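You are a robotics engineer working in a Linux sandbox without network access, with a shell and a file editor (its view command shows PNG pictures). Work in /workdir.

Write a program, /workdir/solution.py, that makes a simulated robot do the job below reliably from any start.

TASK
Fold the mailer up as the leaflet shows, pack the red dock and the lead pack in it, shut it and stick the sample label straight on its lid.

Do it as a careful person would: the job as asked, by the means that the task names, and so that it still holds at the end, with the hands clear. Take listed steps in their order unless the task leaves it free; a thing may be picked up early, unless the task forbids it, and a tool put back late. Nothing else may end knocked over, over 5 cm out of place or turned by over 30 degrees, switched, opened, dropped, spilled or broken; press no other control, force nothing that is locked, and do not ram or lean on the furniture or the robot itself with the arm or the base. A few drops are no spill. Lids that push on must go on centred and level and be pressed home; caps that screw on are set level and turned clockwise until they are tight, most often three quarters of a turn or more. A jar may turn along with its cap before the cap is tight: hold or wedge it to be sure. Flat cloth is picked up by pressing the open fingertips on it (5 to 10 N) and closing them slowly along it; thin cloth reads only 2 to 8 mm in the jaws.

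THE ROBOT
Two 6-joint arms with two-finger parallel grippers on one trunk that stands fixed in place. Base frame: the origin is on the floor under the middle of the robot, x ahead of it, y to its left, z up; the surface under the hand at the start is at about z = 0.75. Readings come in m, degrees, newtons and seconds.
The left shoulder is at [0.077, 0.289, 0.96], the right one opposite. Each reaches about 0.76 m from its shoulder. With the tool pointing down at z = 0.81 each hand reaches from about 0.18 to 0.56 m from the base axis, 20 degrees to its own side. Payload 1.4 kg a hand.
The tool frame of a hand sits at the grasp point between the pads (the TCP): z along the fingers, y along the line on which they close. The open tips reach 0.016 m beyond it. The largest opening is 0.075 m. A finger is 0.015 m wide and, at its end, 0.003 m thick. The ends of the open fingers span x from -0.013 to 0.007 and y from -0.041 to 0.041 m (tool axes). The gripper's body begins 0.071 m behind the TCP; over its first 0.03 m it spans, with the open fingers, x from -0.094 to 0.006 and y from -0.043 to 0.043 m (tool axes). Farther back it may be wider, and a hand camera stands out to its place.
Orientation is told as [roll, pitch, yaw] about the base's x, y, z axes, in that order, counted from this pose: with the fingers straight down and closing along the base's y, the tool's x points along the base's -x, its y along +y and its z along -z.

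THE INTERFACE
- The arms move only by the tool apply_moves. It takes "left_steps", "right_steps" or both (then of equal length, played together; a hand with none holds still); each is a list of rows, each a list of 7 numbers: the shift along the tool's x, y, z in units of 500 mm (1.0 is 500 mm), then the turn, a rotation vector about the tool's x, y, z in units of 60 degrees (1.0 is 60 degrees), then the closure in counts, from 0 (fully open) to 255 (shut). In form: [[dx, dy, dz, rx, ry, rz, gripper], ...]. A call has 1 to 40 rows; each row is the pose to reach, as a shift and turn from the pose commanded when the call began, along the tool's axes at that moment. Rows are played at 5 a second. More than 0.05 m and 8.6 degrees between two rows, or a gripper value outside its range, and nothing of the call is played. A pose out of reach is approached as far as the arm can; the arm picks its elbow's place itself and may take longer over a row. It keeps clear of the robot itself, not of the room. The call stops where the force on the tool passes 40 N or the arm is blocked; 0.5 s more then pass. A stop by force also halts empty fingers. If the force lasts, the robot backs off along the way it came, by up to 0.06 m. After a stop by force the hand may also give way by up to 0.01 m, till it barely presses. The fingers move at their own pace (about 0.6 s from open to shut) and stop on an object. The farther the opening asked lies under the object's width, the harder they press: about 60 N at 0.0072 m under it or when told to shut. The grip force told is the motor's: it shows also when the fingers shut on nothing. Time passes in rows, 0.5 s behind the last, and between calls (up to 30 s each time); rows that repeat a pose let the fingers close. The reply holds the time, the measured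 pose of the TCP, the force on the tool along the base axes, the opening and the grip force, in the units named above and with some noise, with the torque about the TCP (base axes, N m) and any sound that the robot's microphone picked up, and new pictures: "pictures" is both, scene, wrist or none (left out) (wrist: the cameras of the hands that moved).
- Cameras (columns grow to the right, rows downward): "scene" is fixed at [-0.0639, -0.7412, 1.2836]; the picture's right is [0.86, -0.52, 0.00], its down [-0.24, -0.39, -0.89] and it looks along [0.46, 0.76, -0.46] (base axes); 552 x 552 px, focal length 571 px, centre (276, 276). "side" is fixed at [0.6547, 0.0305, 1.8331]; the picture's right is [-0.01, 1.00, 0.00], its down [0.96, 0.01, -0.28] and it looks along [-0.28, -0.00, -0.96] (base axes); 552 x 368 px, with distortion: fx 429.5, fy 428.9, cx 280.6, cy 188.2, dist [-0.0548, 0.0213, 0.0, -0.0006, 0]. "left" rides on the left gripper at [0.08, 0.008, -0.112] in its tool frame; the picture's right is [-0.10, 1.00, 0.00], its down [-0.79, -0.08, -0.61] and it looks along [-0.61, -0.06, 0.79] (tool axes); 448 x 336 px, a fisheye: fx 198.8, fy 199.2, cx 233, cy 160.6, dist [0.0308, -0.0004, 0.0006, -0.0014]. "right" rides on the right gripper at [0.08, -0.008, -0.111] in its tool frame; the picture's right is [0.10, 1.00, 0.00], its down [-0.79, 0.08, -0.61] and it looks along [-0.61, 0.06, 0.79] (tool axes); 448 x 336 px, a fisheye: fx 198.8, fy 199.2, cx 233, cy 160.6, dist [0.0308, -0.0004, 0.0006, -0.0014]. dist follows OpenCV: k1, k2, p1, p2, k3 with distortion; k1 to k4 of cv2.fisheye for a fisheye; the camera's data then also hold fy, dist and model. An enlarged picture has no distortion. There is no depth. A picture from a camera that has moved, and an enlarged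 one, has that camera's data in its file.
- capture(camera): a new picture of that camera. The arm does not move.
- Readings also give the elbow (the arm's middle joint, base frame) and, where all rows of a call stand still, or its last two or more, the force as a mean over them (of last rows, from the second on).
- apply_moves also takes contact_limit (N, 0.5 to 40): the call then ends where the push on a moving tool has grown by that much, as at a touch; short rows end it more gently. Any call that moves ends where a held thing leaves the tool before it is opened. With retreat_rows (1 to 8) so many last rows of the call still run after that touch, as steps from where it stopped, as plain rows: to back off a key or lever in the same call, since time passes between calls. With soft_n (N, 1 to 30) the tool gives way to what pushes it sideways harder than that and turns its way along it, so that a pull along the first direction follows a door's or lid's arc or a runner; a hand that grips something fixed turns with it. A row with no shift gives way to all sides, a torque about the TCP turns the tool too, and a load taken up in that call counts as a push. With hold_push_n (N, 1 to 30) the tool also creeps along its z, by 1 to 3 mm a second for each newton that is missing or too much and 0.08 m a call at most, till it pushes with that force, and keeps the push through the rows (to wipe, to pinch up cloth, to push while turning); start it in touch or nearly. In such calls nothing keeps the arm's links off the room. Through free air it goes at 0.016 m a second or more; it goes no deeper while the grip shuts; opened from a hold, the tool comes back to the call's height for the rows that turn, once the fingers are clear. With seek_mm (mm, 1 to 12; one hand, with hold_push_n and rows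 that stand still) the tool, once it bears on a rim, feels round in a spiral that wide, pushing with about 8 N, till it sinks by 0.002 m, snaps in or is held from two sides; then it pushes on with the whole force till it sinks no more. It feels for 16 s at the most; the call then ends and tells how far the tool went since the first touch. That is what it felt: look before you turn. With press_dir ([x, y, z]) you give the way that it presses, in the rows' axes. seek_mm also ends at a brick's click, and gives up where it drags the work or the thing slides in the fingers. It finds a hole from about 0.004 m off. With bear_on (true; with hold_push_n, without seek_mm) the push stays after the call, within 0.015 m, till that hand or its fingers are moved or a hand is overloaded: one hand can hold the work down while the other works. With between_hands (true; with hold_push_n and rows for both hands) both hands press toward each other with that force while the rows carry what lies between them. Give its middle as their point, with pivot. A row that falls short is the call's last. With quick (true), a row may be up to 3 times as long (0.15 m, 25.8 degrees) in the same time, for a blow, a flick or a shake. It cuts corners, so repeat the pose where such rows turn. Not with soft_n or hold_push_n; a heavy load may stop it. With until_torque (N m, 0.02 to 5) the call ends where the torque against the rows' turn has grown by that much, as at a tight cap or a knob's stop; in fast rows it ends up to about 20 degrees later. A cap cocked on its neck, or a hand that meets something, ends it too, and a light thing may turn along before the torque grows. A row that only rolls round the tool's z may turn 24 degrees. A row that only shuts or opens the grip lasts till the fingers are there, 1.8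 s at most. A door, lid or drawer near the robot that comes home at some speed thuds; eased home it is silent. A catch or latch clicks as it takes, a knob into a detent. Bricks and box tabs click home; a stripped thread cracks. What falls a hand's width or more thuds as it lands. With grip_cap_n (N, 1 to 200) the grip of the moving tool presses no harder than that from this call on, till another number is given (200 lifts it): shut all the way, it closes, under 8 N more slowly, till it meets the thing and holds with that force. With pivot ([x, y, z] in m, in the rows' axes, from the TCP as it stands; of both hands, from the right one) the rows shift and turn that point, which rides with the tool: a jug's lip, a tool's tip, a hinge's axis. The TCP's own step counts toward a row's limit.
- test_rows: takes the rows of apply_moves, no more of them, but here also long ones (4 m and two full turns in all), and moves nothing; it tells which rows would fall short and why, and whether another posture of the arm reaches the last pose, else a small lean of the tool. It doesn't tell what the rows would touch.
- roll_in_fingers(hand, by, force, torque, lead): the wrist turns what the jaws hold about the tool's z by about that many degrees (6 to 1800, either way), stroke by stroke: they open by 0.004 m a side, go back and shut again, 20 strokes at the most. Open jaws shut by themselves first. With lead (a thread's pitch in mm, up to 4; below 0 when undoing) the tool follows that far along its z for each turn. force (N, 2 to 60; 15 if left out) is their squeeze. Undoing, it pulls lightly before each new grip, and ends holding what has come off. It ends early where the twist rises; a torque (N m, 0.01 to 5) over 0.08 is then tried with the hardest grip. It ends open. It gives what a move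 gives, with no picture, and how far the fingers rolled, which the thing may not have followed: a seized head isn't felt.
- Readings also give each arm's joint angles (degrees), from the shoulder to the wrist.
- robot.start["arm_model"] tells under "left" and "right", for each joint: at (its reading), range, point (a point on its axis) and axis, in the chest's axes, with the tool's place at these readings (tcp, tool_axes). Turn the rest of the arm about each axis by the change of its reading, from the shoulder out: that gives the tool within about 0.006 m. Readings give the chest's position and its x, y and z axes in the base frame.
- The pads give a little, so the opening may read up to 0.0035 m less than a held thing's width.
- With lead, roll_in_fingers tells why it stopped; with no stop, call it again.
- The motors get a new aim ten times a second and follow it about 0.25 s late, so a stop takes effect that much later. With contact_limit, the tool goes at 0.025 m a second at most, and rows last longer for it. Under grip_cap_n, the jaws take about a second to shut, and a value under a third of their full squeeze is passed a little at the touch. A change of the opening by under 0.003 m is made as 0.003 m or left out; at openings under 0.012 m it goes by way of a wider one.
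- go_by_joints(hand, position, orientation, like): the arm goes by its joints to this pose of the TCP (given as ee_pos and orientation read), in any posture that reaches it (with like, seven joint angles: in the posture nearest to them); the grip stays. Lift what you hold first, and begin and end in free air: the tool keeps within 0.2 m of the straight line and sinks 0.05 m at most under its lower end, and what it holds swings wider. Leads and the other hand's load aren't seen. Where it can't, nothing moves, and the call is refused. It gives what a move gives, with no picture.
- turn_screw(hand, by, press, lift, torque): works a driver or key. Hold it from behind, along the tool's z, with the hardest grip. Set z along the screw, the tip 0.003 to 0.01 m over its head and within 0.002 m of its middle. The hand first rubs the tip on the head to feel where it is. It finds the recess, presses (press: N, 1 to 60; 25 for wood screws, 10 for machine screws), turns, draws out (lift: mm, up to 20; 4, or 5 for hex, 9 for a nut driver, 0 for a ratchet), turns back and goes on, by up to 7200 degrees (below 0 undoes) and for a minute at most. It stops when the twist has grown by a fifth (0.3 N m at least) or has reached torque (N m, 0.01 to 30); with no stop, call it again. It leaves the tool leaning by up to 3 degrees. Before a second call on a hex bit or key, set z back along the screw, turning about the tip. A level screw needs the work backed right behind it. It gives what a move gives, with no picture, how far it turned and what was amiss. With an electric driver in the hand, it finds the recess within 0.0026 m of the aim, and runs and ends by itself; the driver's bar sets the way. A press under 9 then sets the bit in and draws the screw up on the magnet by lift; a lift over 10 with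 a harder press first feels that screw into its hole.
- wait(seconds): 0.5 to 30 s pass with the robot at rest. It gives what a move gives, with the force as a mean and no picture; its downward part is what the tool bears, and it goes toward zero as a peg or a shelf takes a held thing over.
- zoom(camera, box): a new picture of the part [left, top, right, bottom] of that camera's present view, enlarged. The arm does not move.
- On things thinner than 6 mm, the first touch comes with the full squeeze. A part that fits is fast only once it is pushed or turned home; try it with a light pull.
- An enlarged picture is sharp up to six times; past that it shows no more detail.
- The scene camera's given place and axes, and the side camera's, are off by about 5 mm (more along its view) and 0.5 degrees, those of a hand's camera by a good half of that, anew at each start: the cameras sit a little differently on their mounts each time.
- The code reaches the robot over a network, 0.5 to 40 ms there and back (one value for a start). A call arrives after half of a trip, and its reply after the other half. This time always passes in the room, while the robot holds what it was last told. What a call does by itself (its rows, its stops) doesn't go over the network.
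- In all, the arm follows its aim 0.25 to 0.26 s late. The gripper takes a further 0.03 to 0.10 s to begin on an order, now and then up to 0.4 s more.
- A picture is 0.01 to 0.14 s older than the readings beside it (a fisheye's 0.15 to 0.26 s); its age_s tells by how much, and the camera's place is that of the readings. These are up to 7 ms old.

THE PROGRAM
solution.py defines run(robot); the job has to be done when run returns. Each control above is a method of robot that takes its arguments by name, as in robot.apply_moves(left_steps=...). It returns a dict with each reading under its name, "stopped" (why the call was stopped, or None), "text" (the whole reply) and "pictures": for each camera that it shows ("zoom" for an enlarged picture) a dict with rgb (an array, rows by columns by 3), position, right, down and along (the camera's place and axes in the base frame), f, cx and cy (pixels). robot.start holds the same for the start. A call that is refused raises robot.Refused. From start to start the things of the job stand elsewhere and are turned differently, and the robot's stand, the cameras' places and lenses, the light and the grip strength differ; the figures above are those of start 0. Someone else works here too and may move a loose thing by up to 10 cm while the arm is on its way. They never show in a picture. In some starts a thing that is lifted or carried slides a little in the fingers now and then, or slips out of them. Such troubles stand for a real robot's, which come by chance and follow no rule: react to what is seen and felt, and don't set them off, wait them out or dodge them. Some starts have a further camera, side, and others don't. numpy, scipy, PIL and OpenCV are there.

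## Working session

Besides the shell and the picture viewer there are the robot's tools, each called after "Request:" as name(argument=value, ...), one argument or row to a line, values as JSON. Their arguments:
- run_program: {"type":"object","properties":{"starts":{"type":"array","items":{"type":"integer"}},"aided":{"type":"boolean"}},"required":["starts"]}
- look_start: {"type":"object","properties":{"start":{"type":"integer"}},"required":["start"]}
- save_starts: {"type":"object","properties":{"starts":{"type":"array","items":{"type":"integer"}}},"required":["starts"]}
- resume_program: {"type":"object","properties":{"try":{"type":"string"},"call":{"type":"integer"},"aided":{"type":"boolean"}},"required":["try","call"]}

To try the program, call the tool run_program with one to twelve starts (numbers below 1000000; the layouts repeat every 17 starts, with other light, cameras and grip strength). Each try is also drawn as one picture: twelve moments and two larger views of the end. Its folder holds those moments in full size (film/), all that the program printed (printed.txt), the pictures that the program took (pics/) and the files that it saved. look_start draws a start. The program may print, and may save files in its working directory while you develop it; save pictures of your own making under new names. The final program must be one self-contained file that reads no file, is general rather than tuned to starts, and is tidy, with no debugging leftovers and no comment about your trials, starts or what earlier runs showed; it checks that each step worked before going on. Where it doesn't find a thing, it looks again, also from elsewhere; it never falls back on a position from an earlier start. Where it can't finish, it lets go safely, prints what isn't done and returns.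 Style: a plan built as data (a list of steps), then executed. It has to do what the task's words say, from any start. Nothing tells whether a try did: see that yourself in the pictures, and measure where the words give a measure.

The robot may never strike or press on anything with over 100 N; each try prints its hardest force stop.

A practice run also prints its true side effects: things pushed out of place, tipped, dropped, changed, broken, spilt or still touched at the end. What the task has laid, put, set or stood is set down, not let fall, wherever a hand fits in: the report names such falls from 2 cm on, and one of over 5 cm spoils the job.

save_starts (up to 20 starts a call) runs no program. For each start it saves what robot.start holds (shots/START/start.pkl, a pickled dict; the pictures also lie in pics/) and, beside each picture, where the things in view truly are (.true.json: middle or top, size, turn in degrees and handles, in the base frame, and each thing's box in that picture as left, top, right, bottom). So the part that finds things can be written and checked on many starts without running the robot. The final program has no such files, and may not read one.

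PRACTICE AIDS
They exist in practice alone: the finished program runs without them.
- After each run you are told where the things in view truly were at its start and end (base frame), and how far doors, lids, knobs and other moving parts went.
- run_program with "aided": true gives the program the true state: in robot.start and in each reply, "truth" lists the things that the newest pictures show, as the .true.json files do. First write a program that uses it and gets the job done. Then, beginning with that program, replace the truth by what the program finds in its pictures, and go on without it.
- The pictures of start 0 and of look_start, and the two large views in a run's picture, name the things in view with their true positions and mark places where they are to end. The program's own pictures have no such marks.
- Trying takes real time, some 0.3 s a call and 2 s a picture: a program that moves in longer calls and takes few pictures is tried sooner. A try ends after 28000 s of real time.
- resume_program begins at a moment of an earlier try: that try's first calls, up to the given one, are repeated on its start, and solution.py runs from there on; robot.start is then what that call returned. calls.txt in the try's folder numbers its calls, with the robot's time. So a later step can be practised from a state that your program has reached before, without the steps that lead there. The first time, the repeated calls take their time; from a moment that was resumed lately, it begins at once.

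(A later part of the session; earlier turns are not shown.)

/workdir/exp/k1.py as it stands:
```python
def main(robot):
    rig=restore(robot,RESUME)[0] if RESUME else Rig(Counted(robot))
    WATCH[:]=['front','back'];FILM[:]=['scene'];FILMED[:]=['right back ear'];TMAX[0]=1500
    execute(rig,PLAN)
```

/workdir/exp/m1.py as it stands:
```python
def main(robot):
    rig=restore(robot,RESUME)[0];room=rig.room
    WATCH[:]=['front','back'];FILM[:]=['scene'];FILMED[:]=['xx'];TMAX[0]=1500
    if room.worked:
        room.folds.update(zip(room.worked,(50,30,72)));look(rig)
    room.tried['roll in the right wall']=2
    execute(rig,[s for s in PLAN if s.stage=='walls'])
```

```bash
cd /workdir && wc -l src/*.py exp/dev.py exp/k1.py exp/m1.py
```

```text
   133 src/a_geom.py
   107 src/b_kin.py
    74 src/c_cam.py
   138 src/d_blank.py
    90 src/e_room.py
   276 src/f_rig.py
   110 src/g_acalib.py
   301 src/g_track.py
   164 src/g_zsurvey.py
   184 src/h_stroke.py
   455 src/i_fold.py
   100 src/j_lid.py
   152 src/k_pack.py
   141 src/l_label.py
    91 src/p_plan.py
   129 exp/dev.py
     4 exp/k1.py
     7 exp/m1.py
  2656 total
```

```bash
cd /workdir && cat src/i_fold.py
```

```text
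# ---------------------------------------------------------------- folding
HOLD_N, SCOOP_GAP = 22.0, 0.05
ANY_WAY = np.diag([25.0, 25.0, 55.0])


def panel_pose(room, panel, folds=None):
    return panel_poses(np.eye(4), {**room.folds, **(folds or {})})[panel]


def sprung(folds, kept=0.5):
    """The folds once the hand has let go."""
    return {name: np.sign(a) * np.clip(abs(a) - 22, 0, kept * abs(a)) for name, a in folds.items()}


def at_ease(arm, frame, point, lean=0.45):
    """Axes, in that frame, of a hand that points down and away from its shoulder."""
    outward = unit((apply(frame, point) - CHAIN[arm.hand][0][0]) * [1, 1, 0]) @ frame[:3, :3]
    return pointing(lean * outward - EZ, -outward)


def bearing(stroke, arm, point, axes, force, freedom, slide=()):
    """One hand's shut fingertips press down on a point during the other one's stroke."""
    states, tips = [k['folds'] for k in stroke.keys], dict(point=point, axes=axes)
    parts = ([key(back=0.07, **tips), key(back=0.008, step=0.014, **dict(tips, point=point + 0.1 * point[2] * EZ))],
             [key(push=-1.5 * EZ, step=0.002, **tips), key(push=-force * EZ, **tips)],
             [key(push=-force * EZ, folds=folds, **tips) for folds in states[stroke.works:stroke.leaves][::-2][:3]],
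             [key(push=-1.5 * EZ, folds=states[-1], **tips), key(back=0.07, step=0.015, folds=states[-1], **dict(tips, point=point + 0.3 * point[2] * EZ))])
    return Stroke(arm, stroke.frame, parts, (freedom, ()), ('bench', *(name for name in NAMES if point[2] > 0.03 and arm.hand in name)), slide)


def holding(rig, centre=(0, 0), play=(12, 20), force=HOLD_N):
    """The other hand presses the flat card on the bench during a stroke; centre's y counts toward that hand."""
    def hold(stroke):
        arm = rig.other(stroke.arm)
        point = mm(centre[0], arm.s * centre[1], 1.6)
        return bearing(stroke, arm, point, at_ease(arm, rig.room.M, point), force, ANY_WAY, [mm(play[0], 0, 0), mm(0, play[1], 0)])
    return hold


def perform(rig, strokes, holds, dwell=0, finish=None):
    """One hand holds the mailer down while the other plays the best of the strokes."""
    stroke, hold = plan_pair(rig.room, strokes, holds)
    arm, tight = stroke.arm, max(stroke.tight, hold.tight)
    if make_room(rig, strokes, tight):
        return
    if tight > 0.9:
        why(stroke, rig.room, Sweep(hold.bodies())), why(hold, rig.room, Sweep(stroke.bodies()))  # DEV
        raise NoRoom('there is no room for both hands')
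    rig.room.worked, rig.room.carried = stroke.keys[-1]['folds'], 0
    rig.clear_way(arm, hold.bodies())
    hold.come(rig)
    hold.meet(rig)
    try:
        stroke.begin(rig)
        if not stroke.work(rig):
            raise Trouble('the %s hand lost its way' % arm.hand)
        if dwell:
            rig.wait(dwell)
        if finish:
            finish(stroke, hold)
        stroke.leave(rig)
        rig.flush()
    except Trouble:
        if hold.arm.at_work and gap(hold.arm.pose, hold.poses()[hold.works - 1])[0] < 0.03:
            hold.play(rig, hold.works - 1, hold.works)
            rig.flush()
        draw_back(rig, arm)
        raise
    rig.room.folds.update(rig.room.worked)
    hold.leave(rig)


def draw_back(rig, arm):
    rig.move(arm, arm.goal, None if arm.load else min(arm.width + 0.016, OPEN))
    rig.rise(arm, 0.065)
    arm.at_work = False
    rig.flush()


def play_alone(rig, stroke, dwell=0):
    log('   plan', stroke.arm.hand, round(stroke.tight, 2), stroke.x.round(1))  # DEV
    rig.clear_way(rig.other(stroke.arm), stroke.bodies())
    stroke.begin(rig)
    worked = {name: a for name, a in stroke.keys[-1]['folds'].items() if name != 'floor'}
    rig.room.worked = {**rig.room.worked, **worked}
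    stroke.work(rig)
    if dwell:
        rig.wait(dwell)
    stroke.leave(rig)
    rig.room.folds.update(worked)


def perform_alone(rig, strokes, dwell=0):
    stroke = best_of(strokes, rig.room)
    if not make_room(rig, strokes, stroke.tight):
        play_alone(rig, stroke, dwell)
        rig.room.carried = 0


def scooping(arm, room, panel, edge, inward, moments, slide=()):
    """One pad meets a panel's edge and carries it up, with the other finger over the card.

    A moment gives the folds, how far the edge has climbed the pad, and the push along the card and across it."""
    along, foot, strokes = np.cross(EZ, inward), edge * [1, 1, 0], []
    start = apply(panel_pose(room, panel), foot)
    gained = np.clip(start[2], 0, 0.01)
    start, down = start - gained * EZ, (-2.0 if start[2] < 0.012 else 0.0) * EZ
    for s in (1, -1):
        axes = pointing(np.tan(np.radians(4)) * inward - EZ, s * along)
        pad, before, work = dict(axes=axes, opening=SCOOP_GAP, finger=-np.sign(axes[:, 1] @ inward), half=PAD), start - 0.008 * inward, []
        for folds, climb, push, lift in moments:
            T = panel_pose(room, panel, folds)
            point, share = apply(T, foot) - max(climb / 1000, gained) * EZ, np.clip(2 * T[:3, 2] @ inward - 0.8, 0, 1)
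            work.append(key(point, push=T[:3, :3] @ (push * inward + lift * EZ), folds=folds, share=share, ways=T[:3, 2], **pad))
        after = dict(pad, point=apply(panel_pose(room, panel, sprung(folds)), foot) - 0.012 * inward, share=share, folds=sprung(folds))
        parts = ([key(before, back=0.045, **pad), key(before + 0.008 * EZ, step=0.012, **pad)],
                 [key(before, push=down, step=0.002, feel=[EZ] * bool(down.any()), **pad),
                  key(start, push=moments[0][2] * inward + down, step=0.003, feel=[EX, EY], **pad)],
                 work, [key(back=-0.004, **after), key(back=0.03, step=0.014, **after)])
        strokes.append(Stroke(arm, room.M, parts, ([15 * inward], [20 * inward, 12 * along, 8 * EZ]), ('bench', panel), slide, 0.04))
        strokes[-1].price[0] = 0.03 + 0.3 * (gained < 0.003)
    return strokes


def arc(creases, rest, peak, lift):
    """The moments of a scoop about creases that bend together. A flat panel is only kinked: friction alone carries its edge."""
    if rest < 2.8:
        return [(dict.fromkeys(creases, a), 0, 3.0 + 0.085 * lift * a, lift * a / 20) for a in (6, 13, 20, 27)]
    angles = [a for a in (14, 25, 40, 56, 72, 90) if rest + 4 < a < peak - 6] + [peak]
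    return [(dict.fromkeys(creases, a), np.interp(a, [45, 90], [0, 10]), np.interp(a, [25, 60], [1.2 + lift, 0]),
             lift * min(1, (a - rest) / 26)) for a in angles]


def kinked_wings(rig):
    """The arms on whose side the wing has a kink, else both."""
    return [arm for arm in rig.arms.values() if rig.room.folds['wing ' + arm.hand] > 2.8] or list(rig.arms.values())


def scoop_wing(rig, arms, peak=70):
    room = rig.room
    strokes = [stroke for arm in arms for wing in ['wing ' + arm.hand] for stroke in
               scooping(arm, room, wing, mm(174, arm.s * 128.1, 0), -arm.s * EY, arc([wing], room.folds[wing], peak, 1.7), [mm(3, 0, 0)])]
    perform(rig, strokes, holding(rig, (155, 15)))


def raise_front(rig, peak=90):
    """Where the front edge is out of reach, a wing is lifted first, as a handle to move the blank by."""
    room = rig.room
    moments = arc(['front'], room.folds['front'], peak, 2.8)
    strokes = [stroke for arm in rig.arms.values()
               for stroke in scooping(arm, room, 'front', mm(-LID_X, arm.s * 36, 0), EX, moments, [mm(0, 8, 0)])]
    try:
        perform(rig, strokes, holding(rig, (12, 0)))
    except NoRoom:
        scoop_wing(rig, kinked_wings(rig))


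def lift_wing(rig):
    """Lifts the wing on the side that has more room for raising the back wall."""
    room, choices = rig.room, []
    if room.wing_arm and not room.carried:
        return scoop_wing(rig, [rig.arms[room.wing_arm]])
    for arm in kinked_wings(rig):
        later = copy.copy(room)
        later.folds = {**room.folds, 'wing ' + arm.hand: 36}
        strokes = back_strokes(arm, later)
        M, lowest, staying = best_place(later, strokes, best_of(strokes, later).tight)
        better = lowest + 2 + 3 * room.carried < staying and room.carried < 2
        choices.append((lowest + 2 if better else staying, better, M, arm))
    _, better, M, arm = min(choices, key=lambda choice: choice[0])
    if better:
        carry(rig, M)
    else:
        room.wing_arm = arm.hand
        scoop_wing(rig, [arm])


def kink_side(rig, side):
    room, s, creases = rig.room, SIDE[side], ['top ' + side, 'inner ' + side]
    moments = [(dict(zip(creases, folds)), 0, push, lift) for folds, push, lift in [((6, 6), 4.2, 0.6), ((13, 13), 5.6, 1.1), ((15, 24), 6.2, 1.4), ((14, 40), 5.5, 1.2)]]
    strokes = [stroke for x in (-24, 24) for stroke in
               scooping(rig.arms[side], room, creases[1], mm(x, s * 211.6, 0), -s * EY, moments, [mm(3, 0, 0)])]
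    perform(rig, strokes, holding(rig, (0, 15), (5, 20)))


def pinching(arm, room, panel, point, inward, moments, turn, ending=None, first=None, opening=0.024):
    """The pads take a panel by its faces, from its edge, and lead it through the moments (folds, push, way).

    They meet it as if it had the first folds, and lead it on through the folds of the ending before they let go."""
    if ending is None:
        rest = sprung(moments[-1][0], 0.58)
        ending = [{name: (a + rest[name]) / 2 for name, a in moments[-1][0].items()}, rest]
    strokes, after, fingers = [], {panel: room.folds[panel], **ending[-1]}, rot(EZ, turn) @ inward
    for s in (1, -1):
        def at(state, **more):
            return key(point, pointing(fingers, s * np.cross(EZ, fingers)), half=NO_PUSH, toward=inward, moved=panel_pose(room, panel, state), **more)
        parts = ([at(first, opening=opening, back=back) for back in (0.06, 0.0)],
                 [at(first, folds=first, feel=feel) for feel in ((), (), (), np.eye(3))],
                 [at(folds, folds=folds, push=push * way, ways=way) for folds, push, way in moments],
                 [at(folds, folds=folds) for folds in ending] + [at(after, folds=after, opening=0.024, back=back, step=0.01) for back in (0.0, 0.0, 0.06)])
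        strokes.append(Stroke(arm, room.M, parts, ([12 * EZ], ()), (panel,), (), 0.06))
    return strokes


def back_strokes(arm, room, peak=151, lid=-97):
    angles = [a for a in (8, 25, 50, 75, 98, 120, 138) if room.folds['back'] + 4 < a < peak - 6] + [peak]
    moments = [({'back': a, 'lid': min(room.folds['lid'], np.interp(a, [20, peak], [0, lid]))}, np.interp(a, [0, 45], [0, 4.5]), rot(-EY, a) @ EZ)
               for a in angles]
    return pinching(arm, room, 'wing ' + arm.hand, mm(170, arm.s * 102, 0.8), -arm.s * EY, moments, 25 * arm.s)


def raise_back(rig):
    """A lifted wing is the handle that leads the lid, and with it the back wall."""
    arm = max(rig.arms.values(), key=lambda arm: rig.room.folds['wing ' + arm.hand])
    perform(rig, back_strokes(arm, rig.room), holding(rig, (-28, 20), (4, 20)), dwell=16)


def on_face(room, panel, spot, folds):
    """The part of a key that puts the fingers against a panel's outer face."""
    T = panel_pose(room, panel, folds)
    return dict(point=apply(T, spot), toward=T[:3, 2], against=PANEL_SLABS[list(PANELS).index(panel)] @ inv(T))


def pressing(arm, room, panel, spot, peak, force, axes, slide=(), reach=0.07, freedom=1.0, lead=15, beside=()):
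    """The shut fingers, turned like axes(angle), push a standing panel at spot(angle) round its crease, to the peak angle and back."""
    rest = room.folds[panel]
    after = {panel: max(rest, 0.58 * peak)}

    def at(angle, **more):
        return key(axes=axes(angle), share=np.clip((angle - rest) / (peak - rest), 0, 1), **on_face(room, panel, spot(angle), {panel: angle}), **more)
    work = []
    for angle in np.linspace(rest, peak, int((peak - rest) / 22) + 2)[1:]:
        way = panel_pose(room, panel, {panel: angle})[:3, 2]
        work.append(at(angle, folds={panel: angle}, push=force * np.interp(angle - rest, [0, 20, 100], [0, 0.5, 1]) * way, ways=way))
    clear = after[panel] - 22
    parts = ([at(rest - lead, back=0.07), at(rest - lead, back=0.035, step=0.014), at(rest - lead, step=0.01)], [], work,
             [at(a, folds={panel: max(a, after[panel])}, step=0.01) for a in np.linspace(peak, clear, 4)[1:]]
             + [at(clear, folds=after, back=0.06, step=0.014)])
    return Stroke(arm, room.M, parts, (freedom * ANY_WAY, 0.5 * ANY_WAY), (panel, *beside), slide, reach)


def overfold_front(rig, peak=147):
    room = rig.room
    strokes = [pressing(arm, room, 'front', lambda _: mm(-101, arm.s * 38, 0), peak, 3.6, lambda _: at_ease(arm, room.M, mm(-60, 0, 0), 0.6), [mm(0, 8, 0)])
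               for arm in rig.arms.values()]
    perform(rig, strokes, holding(rig, (32, 0), (4, 28), 14), dwell=15)


def fold_ear(rig, end, side, peak=152):
    """The ear is pushed low down and with the very tips, which leaves its wall standing."""
    room, s, arm, ear = rig.room, SIDE[side], rig.arms[side], end + ' ear ' + side
    strokes = []

    def spot(angle):
        raised = 31 * np.sin(np.radians(angle)) * np.cos(np.radians(room.folds['back']))
        return mm(max(74 - raised, 65) if end == 'back' else -66, s * np.interp(angle, [-20, 20], [118, 112]), 0)
    for swing in (-1, 0, 1):
        def axes(angle):
            fingers, toward = unit([0.2, -s * np.interp(angle, [20, 110], [0.9 if end == 'back' else 0.4, 0.3]), -1]), panel_pose(room, ear, {ear: angle})[:3, 2]
            fingers += max(0, np.interp(angle, [0, 60], [0.1, 0.42]) - fingers @ toward) * toward
            return pointing(fingers, rot(EZ, swing * np.interp(angle, [30, 140], [20, 70])) @ -EX)
        strokes.append(pressing(arm, room, ear, spot, peak, 0.45, axes, reach=0.025, freedom=0.5, lead=11))
    perform(rig, strokes, holding(rig, (0, 30), (5, 15), 14), dwell=8)


def righting(arm, room, end):
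    """Pressing an ear down on the floor stands its wall upright."""
    ear, spot, strokes = end + ' ear ' + arm.hand, mm(112 if end == 'back' else -112, arm.s * 95, 0.8), []
    for camera in (EY, -EY):
        def at(angle, **more):
            axes = pointing(at_ease(arm, room.M, spot * [0.3, 0.8, 0], 0.25)[:, 2], camera)
            return key(apply(panel_pose(room, ear, {end: angle}), spot), axes, half=NO_PUSH, folds={end: angle}, **more)
        parts = ([at(room.folds[end], back=0.045), at(room.folds[end], back=0.01)], [], [at(92, push=-3 * EZ, step=0.003)],
                 [at(85), at(85, back=0.045)])
        strokes.append(Stroke(arm, room.M, parts, ([12 * EX, 8 * EY, 20 * EZ], ()), (ear,)))
    return strokes


def right_wall(rig, end):
    perform_alone(rig, [stroke for arm in rig.arms.values() for stroke in righting(arm, rig.room, end)])


def tip_back(rig):
    """The fingers lie across the front wall's top edge and bring it down."""
    room, strokes = rig.room, []
    tilts = blend(room.folds['floor'], np.eye(4), [0, 0.3, 0.6, 0.9])
    for arm in rig.arms.values():
        for camera in (EX, -EX):
            def at(D, height, **more):
                edge = apply(panel_pose(room, 'front', {'floor': D}), mm(-LID_X, 45 * arm.s, 0))
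                return key(edge + height * EZ, pointing([0.6, -0.55 * arm.s, -0.55], camera), back=-0.022, half=NO_PUSH, folds={'floor': D}, **more)
            parts = [at(tilts[0], 0.06), at(tilts[0], 0.035)], [], [at(D, 0.01) for D in tilts], [at(np.eye(4), 0.07)]
            strokes.append(Stroke(arm, room.M, parts, (np.diag([7, 7, 12]), ()), NAMES, reach=0.07))
    try:
        play_alone(rig, best_of(strokes, room))
    finally:
        del room.folds['floor']


def from_above(room, panel, spot, camera, lean, folds=None):
    """The part of a key that puts a standing panel between the pads, leaning in its plane."""
    T = panel_pose(room, panel, folds)
    along = unit(np.cross(EZ, T[:3, 2]))
    along *= np.sign(along @ camera)
    return dict(point=apply(T, spot), axes=pointing(along * (along @ lean) - unit(EZ - T[2, 2] * T[:3, 2]), along), half=NO_PUSH, folds=folds)


def handles(rig):
    """The raised panels that a hand can move the mailer by."""
    return [(arm, panel, spot) for arm in rig.arms.values()
            for panel, spot, least in (('front', mm(-96, arm.s * 28, 0.8), 35), ('wing ' + arm.hand, mm(170, arm.s * 104, 0.8), 26))
            if not arm.load and rig.room.folds[panel] > least and (panel == 'front' or rig.room.folds['back'] < 10)]


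def carry(rig, M):
    """Slides the mailer to another place, or as far toward it as a hand reaches."""
    room = rig.room
    room.carried += 1
    for share in (1, 0.6, 0.3):
        moves, strokes = blend(np.eye(4), inv(room.M) @ M, [share / 2, share]), []
        for arm, panel, spot in handles(rig):
            crease = PANELS[panel][2]
            for camera in (crease, -crease):
                pads = from_above(room, panel, spot, camera, at_ease(arm, room.M, spot, 0.3)[:, 2])
                there = dict(pads, moved=moves[-1], folds={'floor': moves[-1]})
                parts = ([key(opening=0.024, back=back, **pads) for back in (0.06, 0.0)], [key(**pads)] * 4,
                         [key(**dict(pads, moved=D, folds={'floor': D})) for D in moves],
                         [key(opening=0.024, back=back, step=0.01, **there) for back in (0.0, 0.0, 0.06)])
                strokes.append(Stroke(arm, room.M, parts, ([15 * panel_pose(room, panel)[:3, 2]], ()), (panel,), reach=0.04))
        if (stroke := best_of(strokes, room)).tight < 0.85:
            break
    play_alone(rig, stroke)
    room.M = room.M @ moves[-1]


def place(X):
    """Places for the mailer round the one where both hands work at ease."""
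    return flat_pose(0.375 + 0.04 * X[..., 0], 0.05 * X[..., 1], 8 * X[..., 2])


def best_place(room, strokes, tight, also=()):
    """Where the mailer lies free and one of the strokes has room, and also each of some more: that place, its cost, and the cost of staying so tight."""
    rim = placed_edges(all_poses(np.eye(4), room.folds), slice(None, None, 3))[0]
    here = np.array([(room.M[0, 3] - 0.375) / 0.04, room.M[1, 3] / 0.05, yaw_of(room.M) / 8])
    fixtures = np.array([BODY['trunk'], *room.things.values()])

    def from_things(X):
        return slab_distances(fixtures, apply(place(X), rim[None])).min((0, 2))
    least = min(from_things(here[None])[0], 0.01)

    def cramped(stroke, X, choices):
        return 20 * stroke.tightness(choices, room, moves=place(X) @ inv(room.M)).max(0) ** 2

    def lying(X):
        on_way = np.minimum(*(from_things(here + t * (X - here)) for t in (0.3, 0.65))) + 0.018 - least
        apart = np.min([from_things(X), on_way, room.free_bench(apply(place(X), rim[None, rim[:, 2] < 0.03])).min(1)], 0)
        return (np.maximum(0.018 - apart, 0) / 0.005) ** 2 + (X ** 2).sum(1) + sum(cramped(stroke, X, np.tile(stroke.x, (len(X), 1))) for stroke in also)
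    first, found = search(lying, 3, here / 2, count=20, rounds=4, spread=1.5)[1], []
    for stroke in strokes:
        def cost(X):
            return lying(X[:, :3]) + cramped(stroke, X, X[:, 3:]) + 10 * X[:, 3:] ** 2 @ stroke.price
        found.append(search(cost, 3 + stroke.size, np.r_[first, np.zeros(stroke.size)], count=24, rounds=6))
    lowest, x = min(found, key=lambda result: result[0])
    log('   place', round(lowest, 1), round(lying(here[None])[0], 1), round(tight, 2), place(x)[:2, 3], round(8 * x[2]))  # DEV
    return place(x), lowest, lying(here[None])[0] + 20 * tight ** 2


def make_room(rig, strokes, tight):
    """Moves the mailer to where the strokes are less tight. False if it lies well enough, or as well as it can."""
    if tight < 0.6 or rig.room.carried >= 2 or not handles(rig):
        return False
    M, lowest, staying = best_place(rig.room, strokes, tight if tight > 0.9 else min(stroke.tight for stroke in strokes))
    if better := lowest < staying - 1.5 and max(np.divide(gap(M, rig.room.M), (0.012, 4))) > 1:
        carry(rig, M)
    return better


def side_folds(side, outer, rolled):
    top = max(12, rolled - 125)
    return {'outer ' + side: outer, 'top ' + side: top, 'inner ' + side: rolled - top}


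# Lifting a side: the outer wall's angle, both upper creases', the hand's lean outward, the opening (mm), and the push inward and upward.
LIFTING = [(4, 60, 32, 0, 0.9, 1.6), (26, 56, 32, 0, 0.6, 1.2), (50, 54, 34, 30, 0.4, 0.8), (72, 54, 38, 64, 0.3, 0.2), (86, 60, 40, 64, 0.6, -0.8)]
# Rolling it in: both upper creases, the outer fingertip's height, the hand's lean outward and toward the robot, the opening, and the push.
ROLLING = [(73, 50, 32, 23, 58, 1.5, -1.6), (91, 49, 20, 24, 52, 1.8, -2), (112, 43, 10, 27, 46, 1.8, -2.2),
           (137, 30, 5, 31, 36, 1.6, -2.4), (157, 17, 0, 35, 26, 1.2, -2.4), (180, 16, 0, 36, 2, 1.2, -2)]
PALM = mm(5, 0, -76)


def rolling(arm, room, side):
    """One finger gets under the kinked side flap and lifts it. The other one then keeps the outer wall up while the jaws roll the flap in.

    They squeeze the inner wall against the ears, where the slot is, and the palm presses the tab home."""
    s, inner = SIDE[side], 'inner ' + side
    outer, rolled, inward = room.folds['outer ' + side], room.folds['top ' + side] + room.folds[inner], -s * EY
    home = dict.fromkeys(side_folds(side, 90, 180), 90.0)

    def axes(outward, backward):
        return rot(-s * EX, outward) @ rot(-EY, backward) @ DOWN

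    def lifting(a, b, outward, opening, push, lift):
        folds = side_folds(side, a, max(b, rolled + 8))
        return key(axes=axes(outward, 23), opening=opening / 1000, finger=-s, half=PAD, folds=folds, push=push * inward + lift * EZ,
                   ways=[inward, EZ], share=1 - a / 90, **on_face(room, inner, mm(0, s * (INNER_Y + 44), 0), folds))

    def backing(a, b, height, outward, backward, opening, push, lift):
        folds, x = side_folds(side, a, b), np.interp(backward, [23, 38], [0, 18])
        return key(axes=axes(outward, backward), opening=opening / 1000, finger=s, half=PAD, folds=folds, push=push * inward + lift * EZ,
                   ways=[inward, EZ][int(a > 86):], **on_face(room, 'outer ' + side, mm(x, s * (TOP_Y - 64 + height), 0), folds))

    def astride(y, z, opening, out=0.0, down=0.0, **more):
        push = np.r_[-out * inward - down * EZ, np.cross(axes(0, 38) @ PALM, -down * EZ)]
        return key(mm(18, s * y, z), axes(0, 38), opening, push, home, -s, NO_PUSH, **more)
    if outer > 30 and rolled > 60:
        parts = [[dict(backing(outer - 8, rolled, 48, 44, 23, 75, 0, 0), back=back, folds={}) for back in (0.05, 0.01)], [],
                 [backing(a, rolled, 50, 44, 23, 75, push, 0) for a, push in ((56, 0.5), (72, 1.5), (90, 2.5)) if a > outer - 8]]
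    else:
        edge = apply(panel_pose(room, inner), mm(0, s * 213, 0))
        low = dict(axes=axes(30, 23), point=edge - min(edge[2], 0.019) * EZ, share=1)
        before, down = dict(low, point=low['point'] - 0.012 * inward), (-1.5 if edge[2] < 0.018 else 0.0) * EZ
        parts = [[key(back=0.06, **before), key(back=0.012, step=0.012, **before)],
                 [key(push=down, step=0.005, **before), key(push=down + inward, **dict(low, point=low['point'] + 0.018 * inward))],
                 [lifting(*row) for row in LIFTING if row[0] > outer]]
    parts[2] += [backing(90, *row) for row in ROLLING]
    parts[2] += [astride(76, z, 0.012, out, down, step=0.002) for z, out, down in [(15, 2.5, 0), (10, 3.5, 4), (9, 3.5, 14), (9, 3.5, 24)]]
    parts.append([astride(*row, step=0.012) for row in [(72, 14, 0.013), (66, 22, 0.026), (66, 90, 0.026)]])
    return Stroke(arm, room.M, parts, ((), [15 * EY, 3 * EX, 10 * EZ]), ('bench', 'front ear ' + side, 'back ear ' + side, *home), (), 0.11)


def roll_side(rig, side):
    """Where the tab does not click, the other hand stands the back or the front wall up while the palm presses again."""
    room, clicks = rig.room, rig.clicks

    def press_home(stroke, hold):
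        room.folds.update(room.worked)
        for end in sorted(('back', 'front'), key=room.folds.get):
            if rig.clicks == clicks and not room.clicked:
                hold.leave(rig)
                prop = best_of(righting(hold.arm, room, end), room, Sweep(stroke.arm.bodies()))
                prop.begin(rig)
                stroke.play(rig, stroke.leaves - 3, stroke.leaves - 2)
                prop.work(rig)
                stroke.play(rig, stroke.leaves - 4, stroke.leaves)
                rig.wait(0.5)
                log('    again', end, ang(rig, *room.worked), ang(rig, *WATCH))  # DEV
                prop.leave(rig)
    try:
        perform(rig, [rolling(rig.arms[side], room, side)], holding(rig, (-5, 38), (12, 10), 16), 1, press_home)
    finally:
        if rig.clicks > clicks:
            room.clicked.add(side)
            room.folds.update({'front ear ' + side: 90.0, 'back ear ' + side: 90.0, 'front': 89.0, 'back': 89.0})
        elif 'outer ' + side in room.worked:
            room.folds.update(zip(room.worked, (50, 30, 72)))
```

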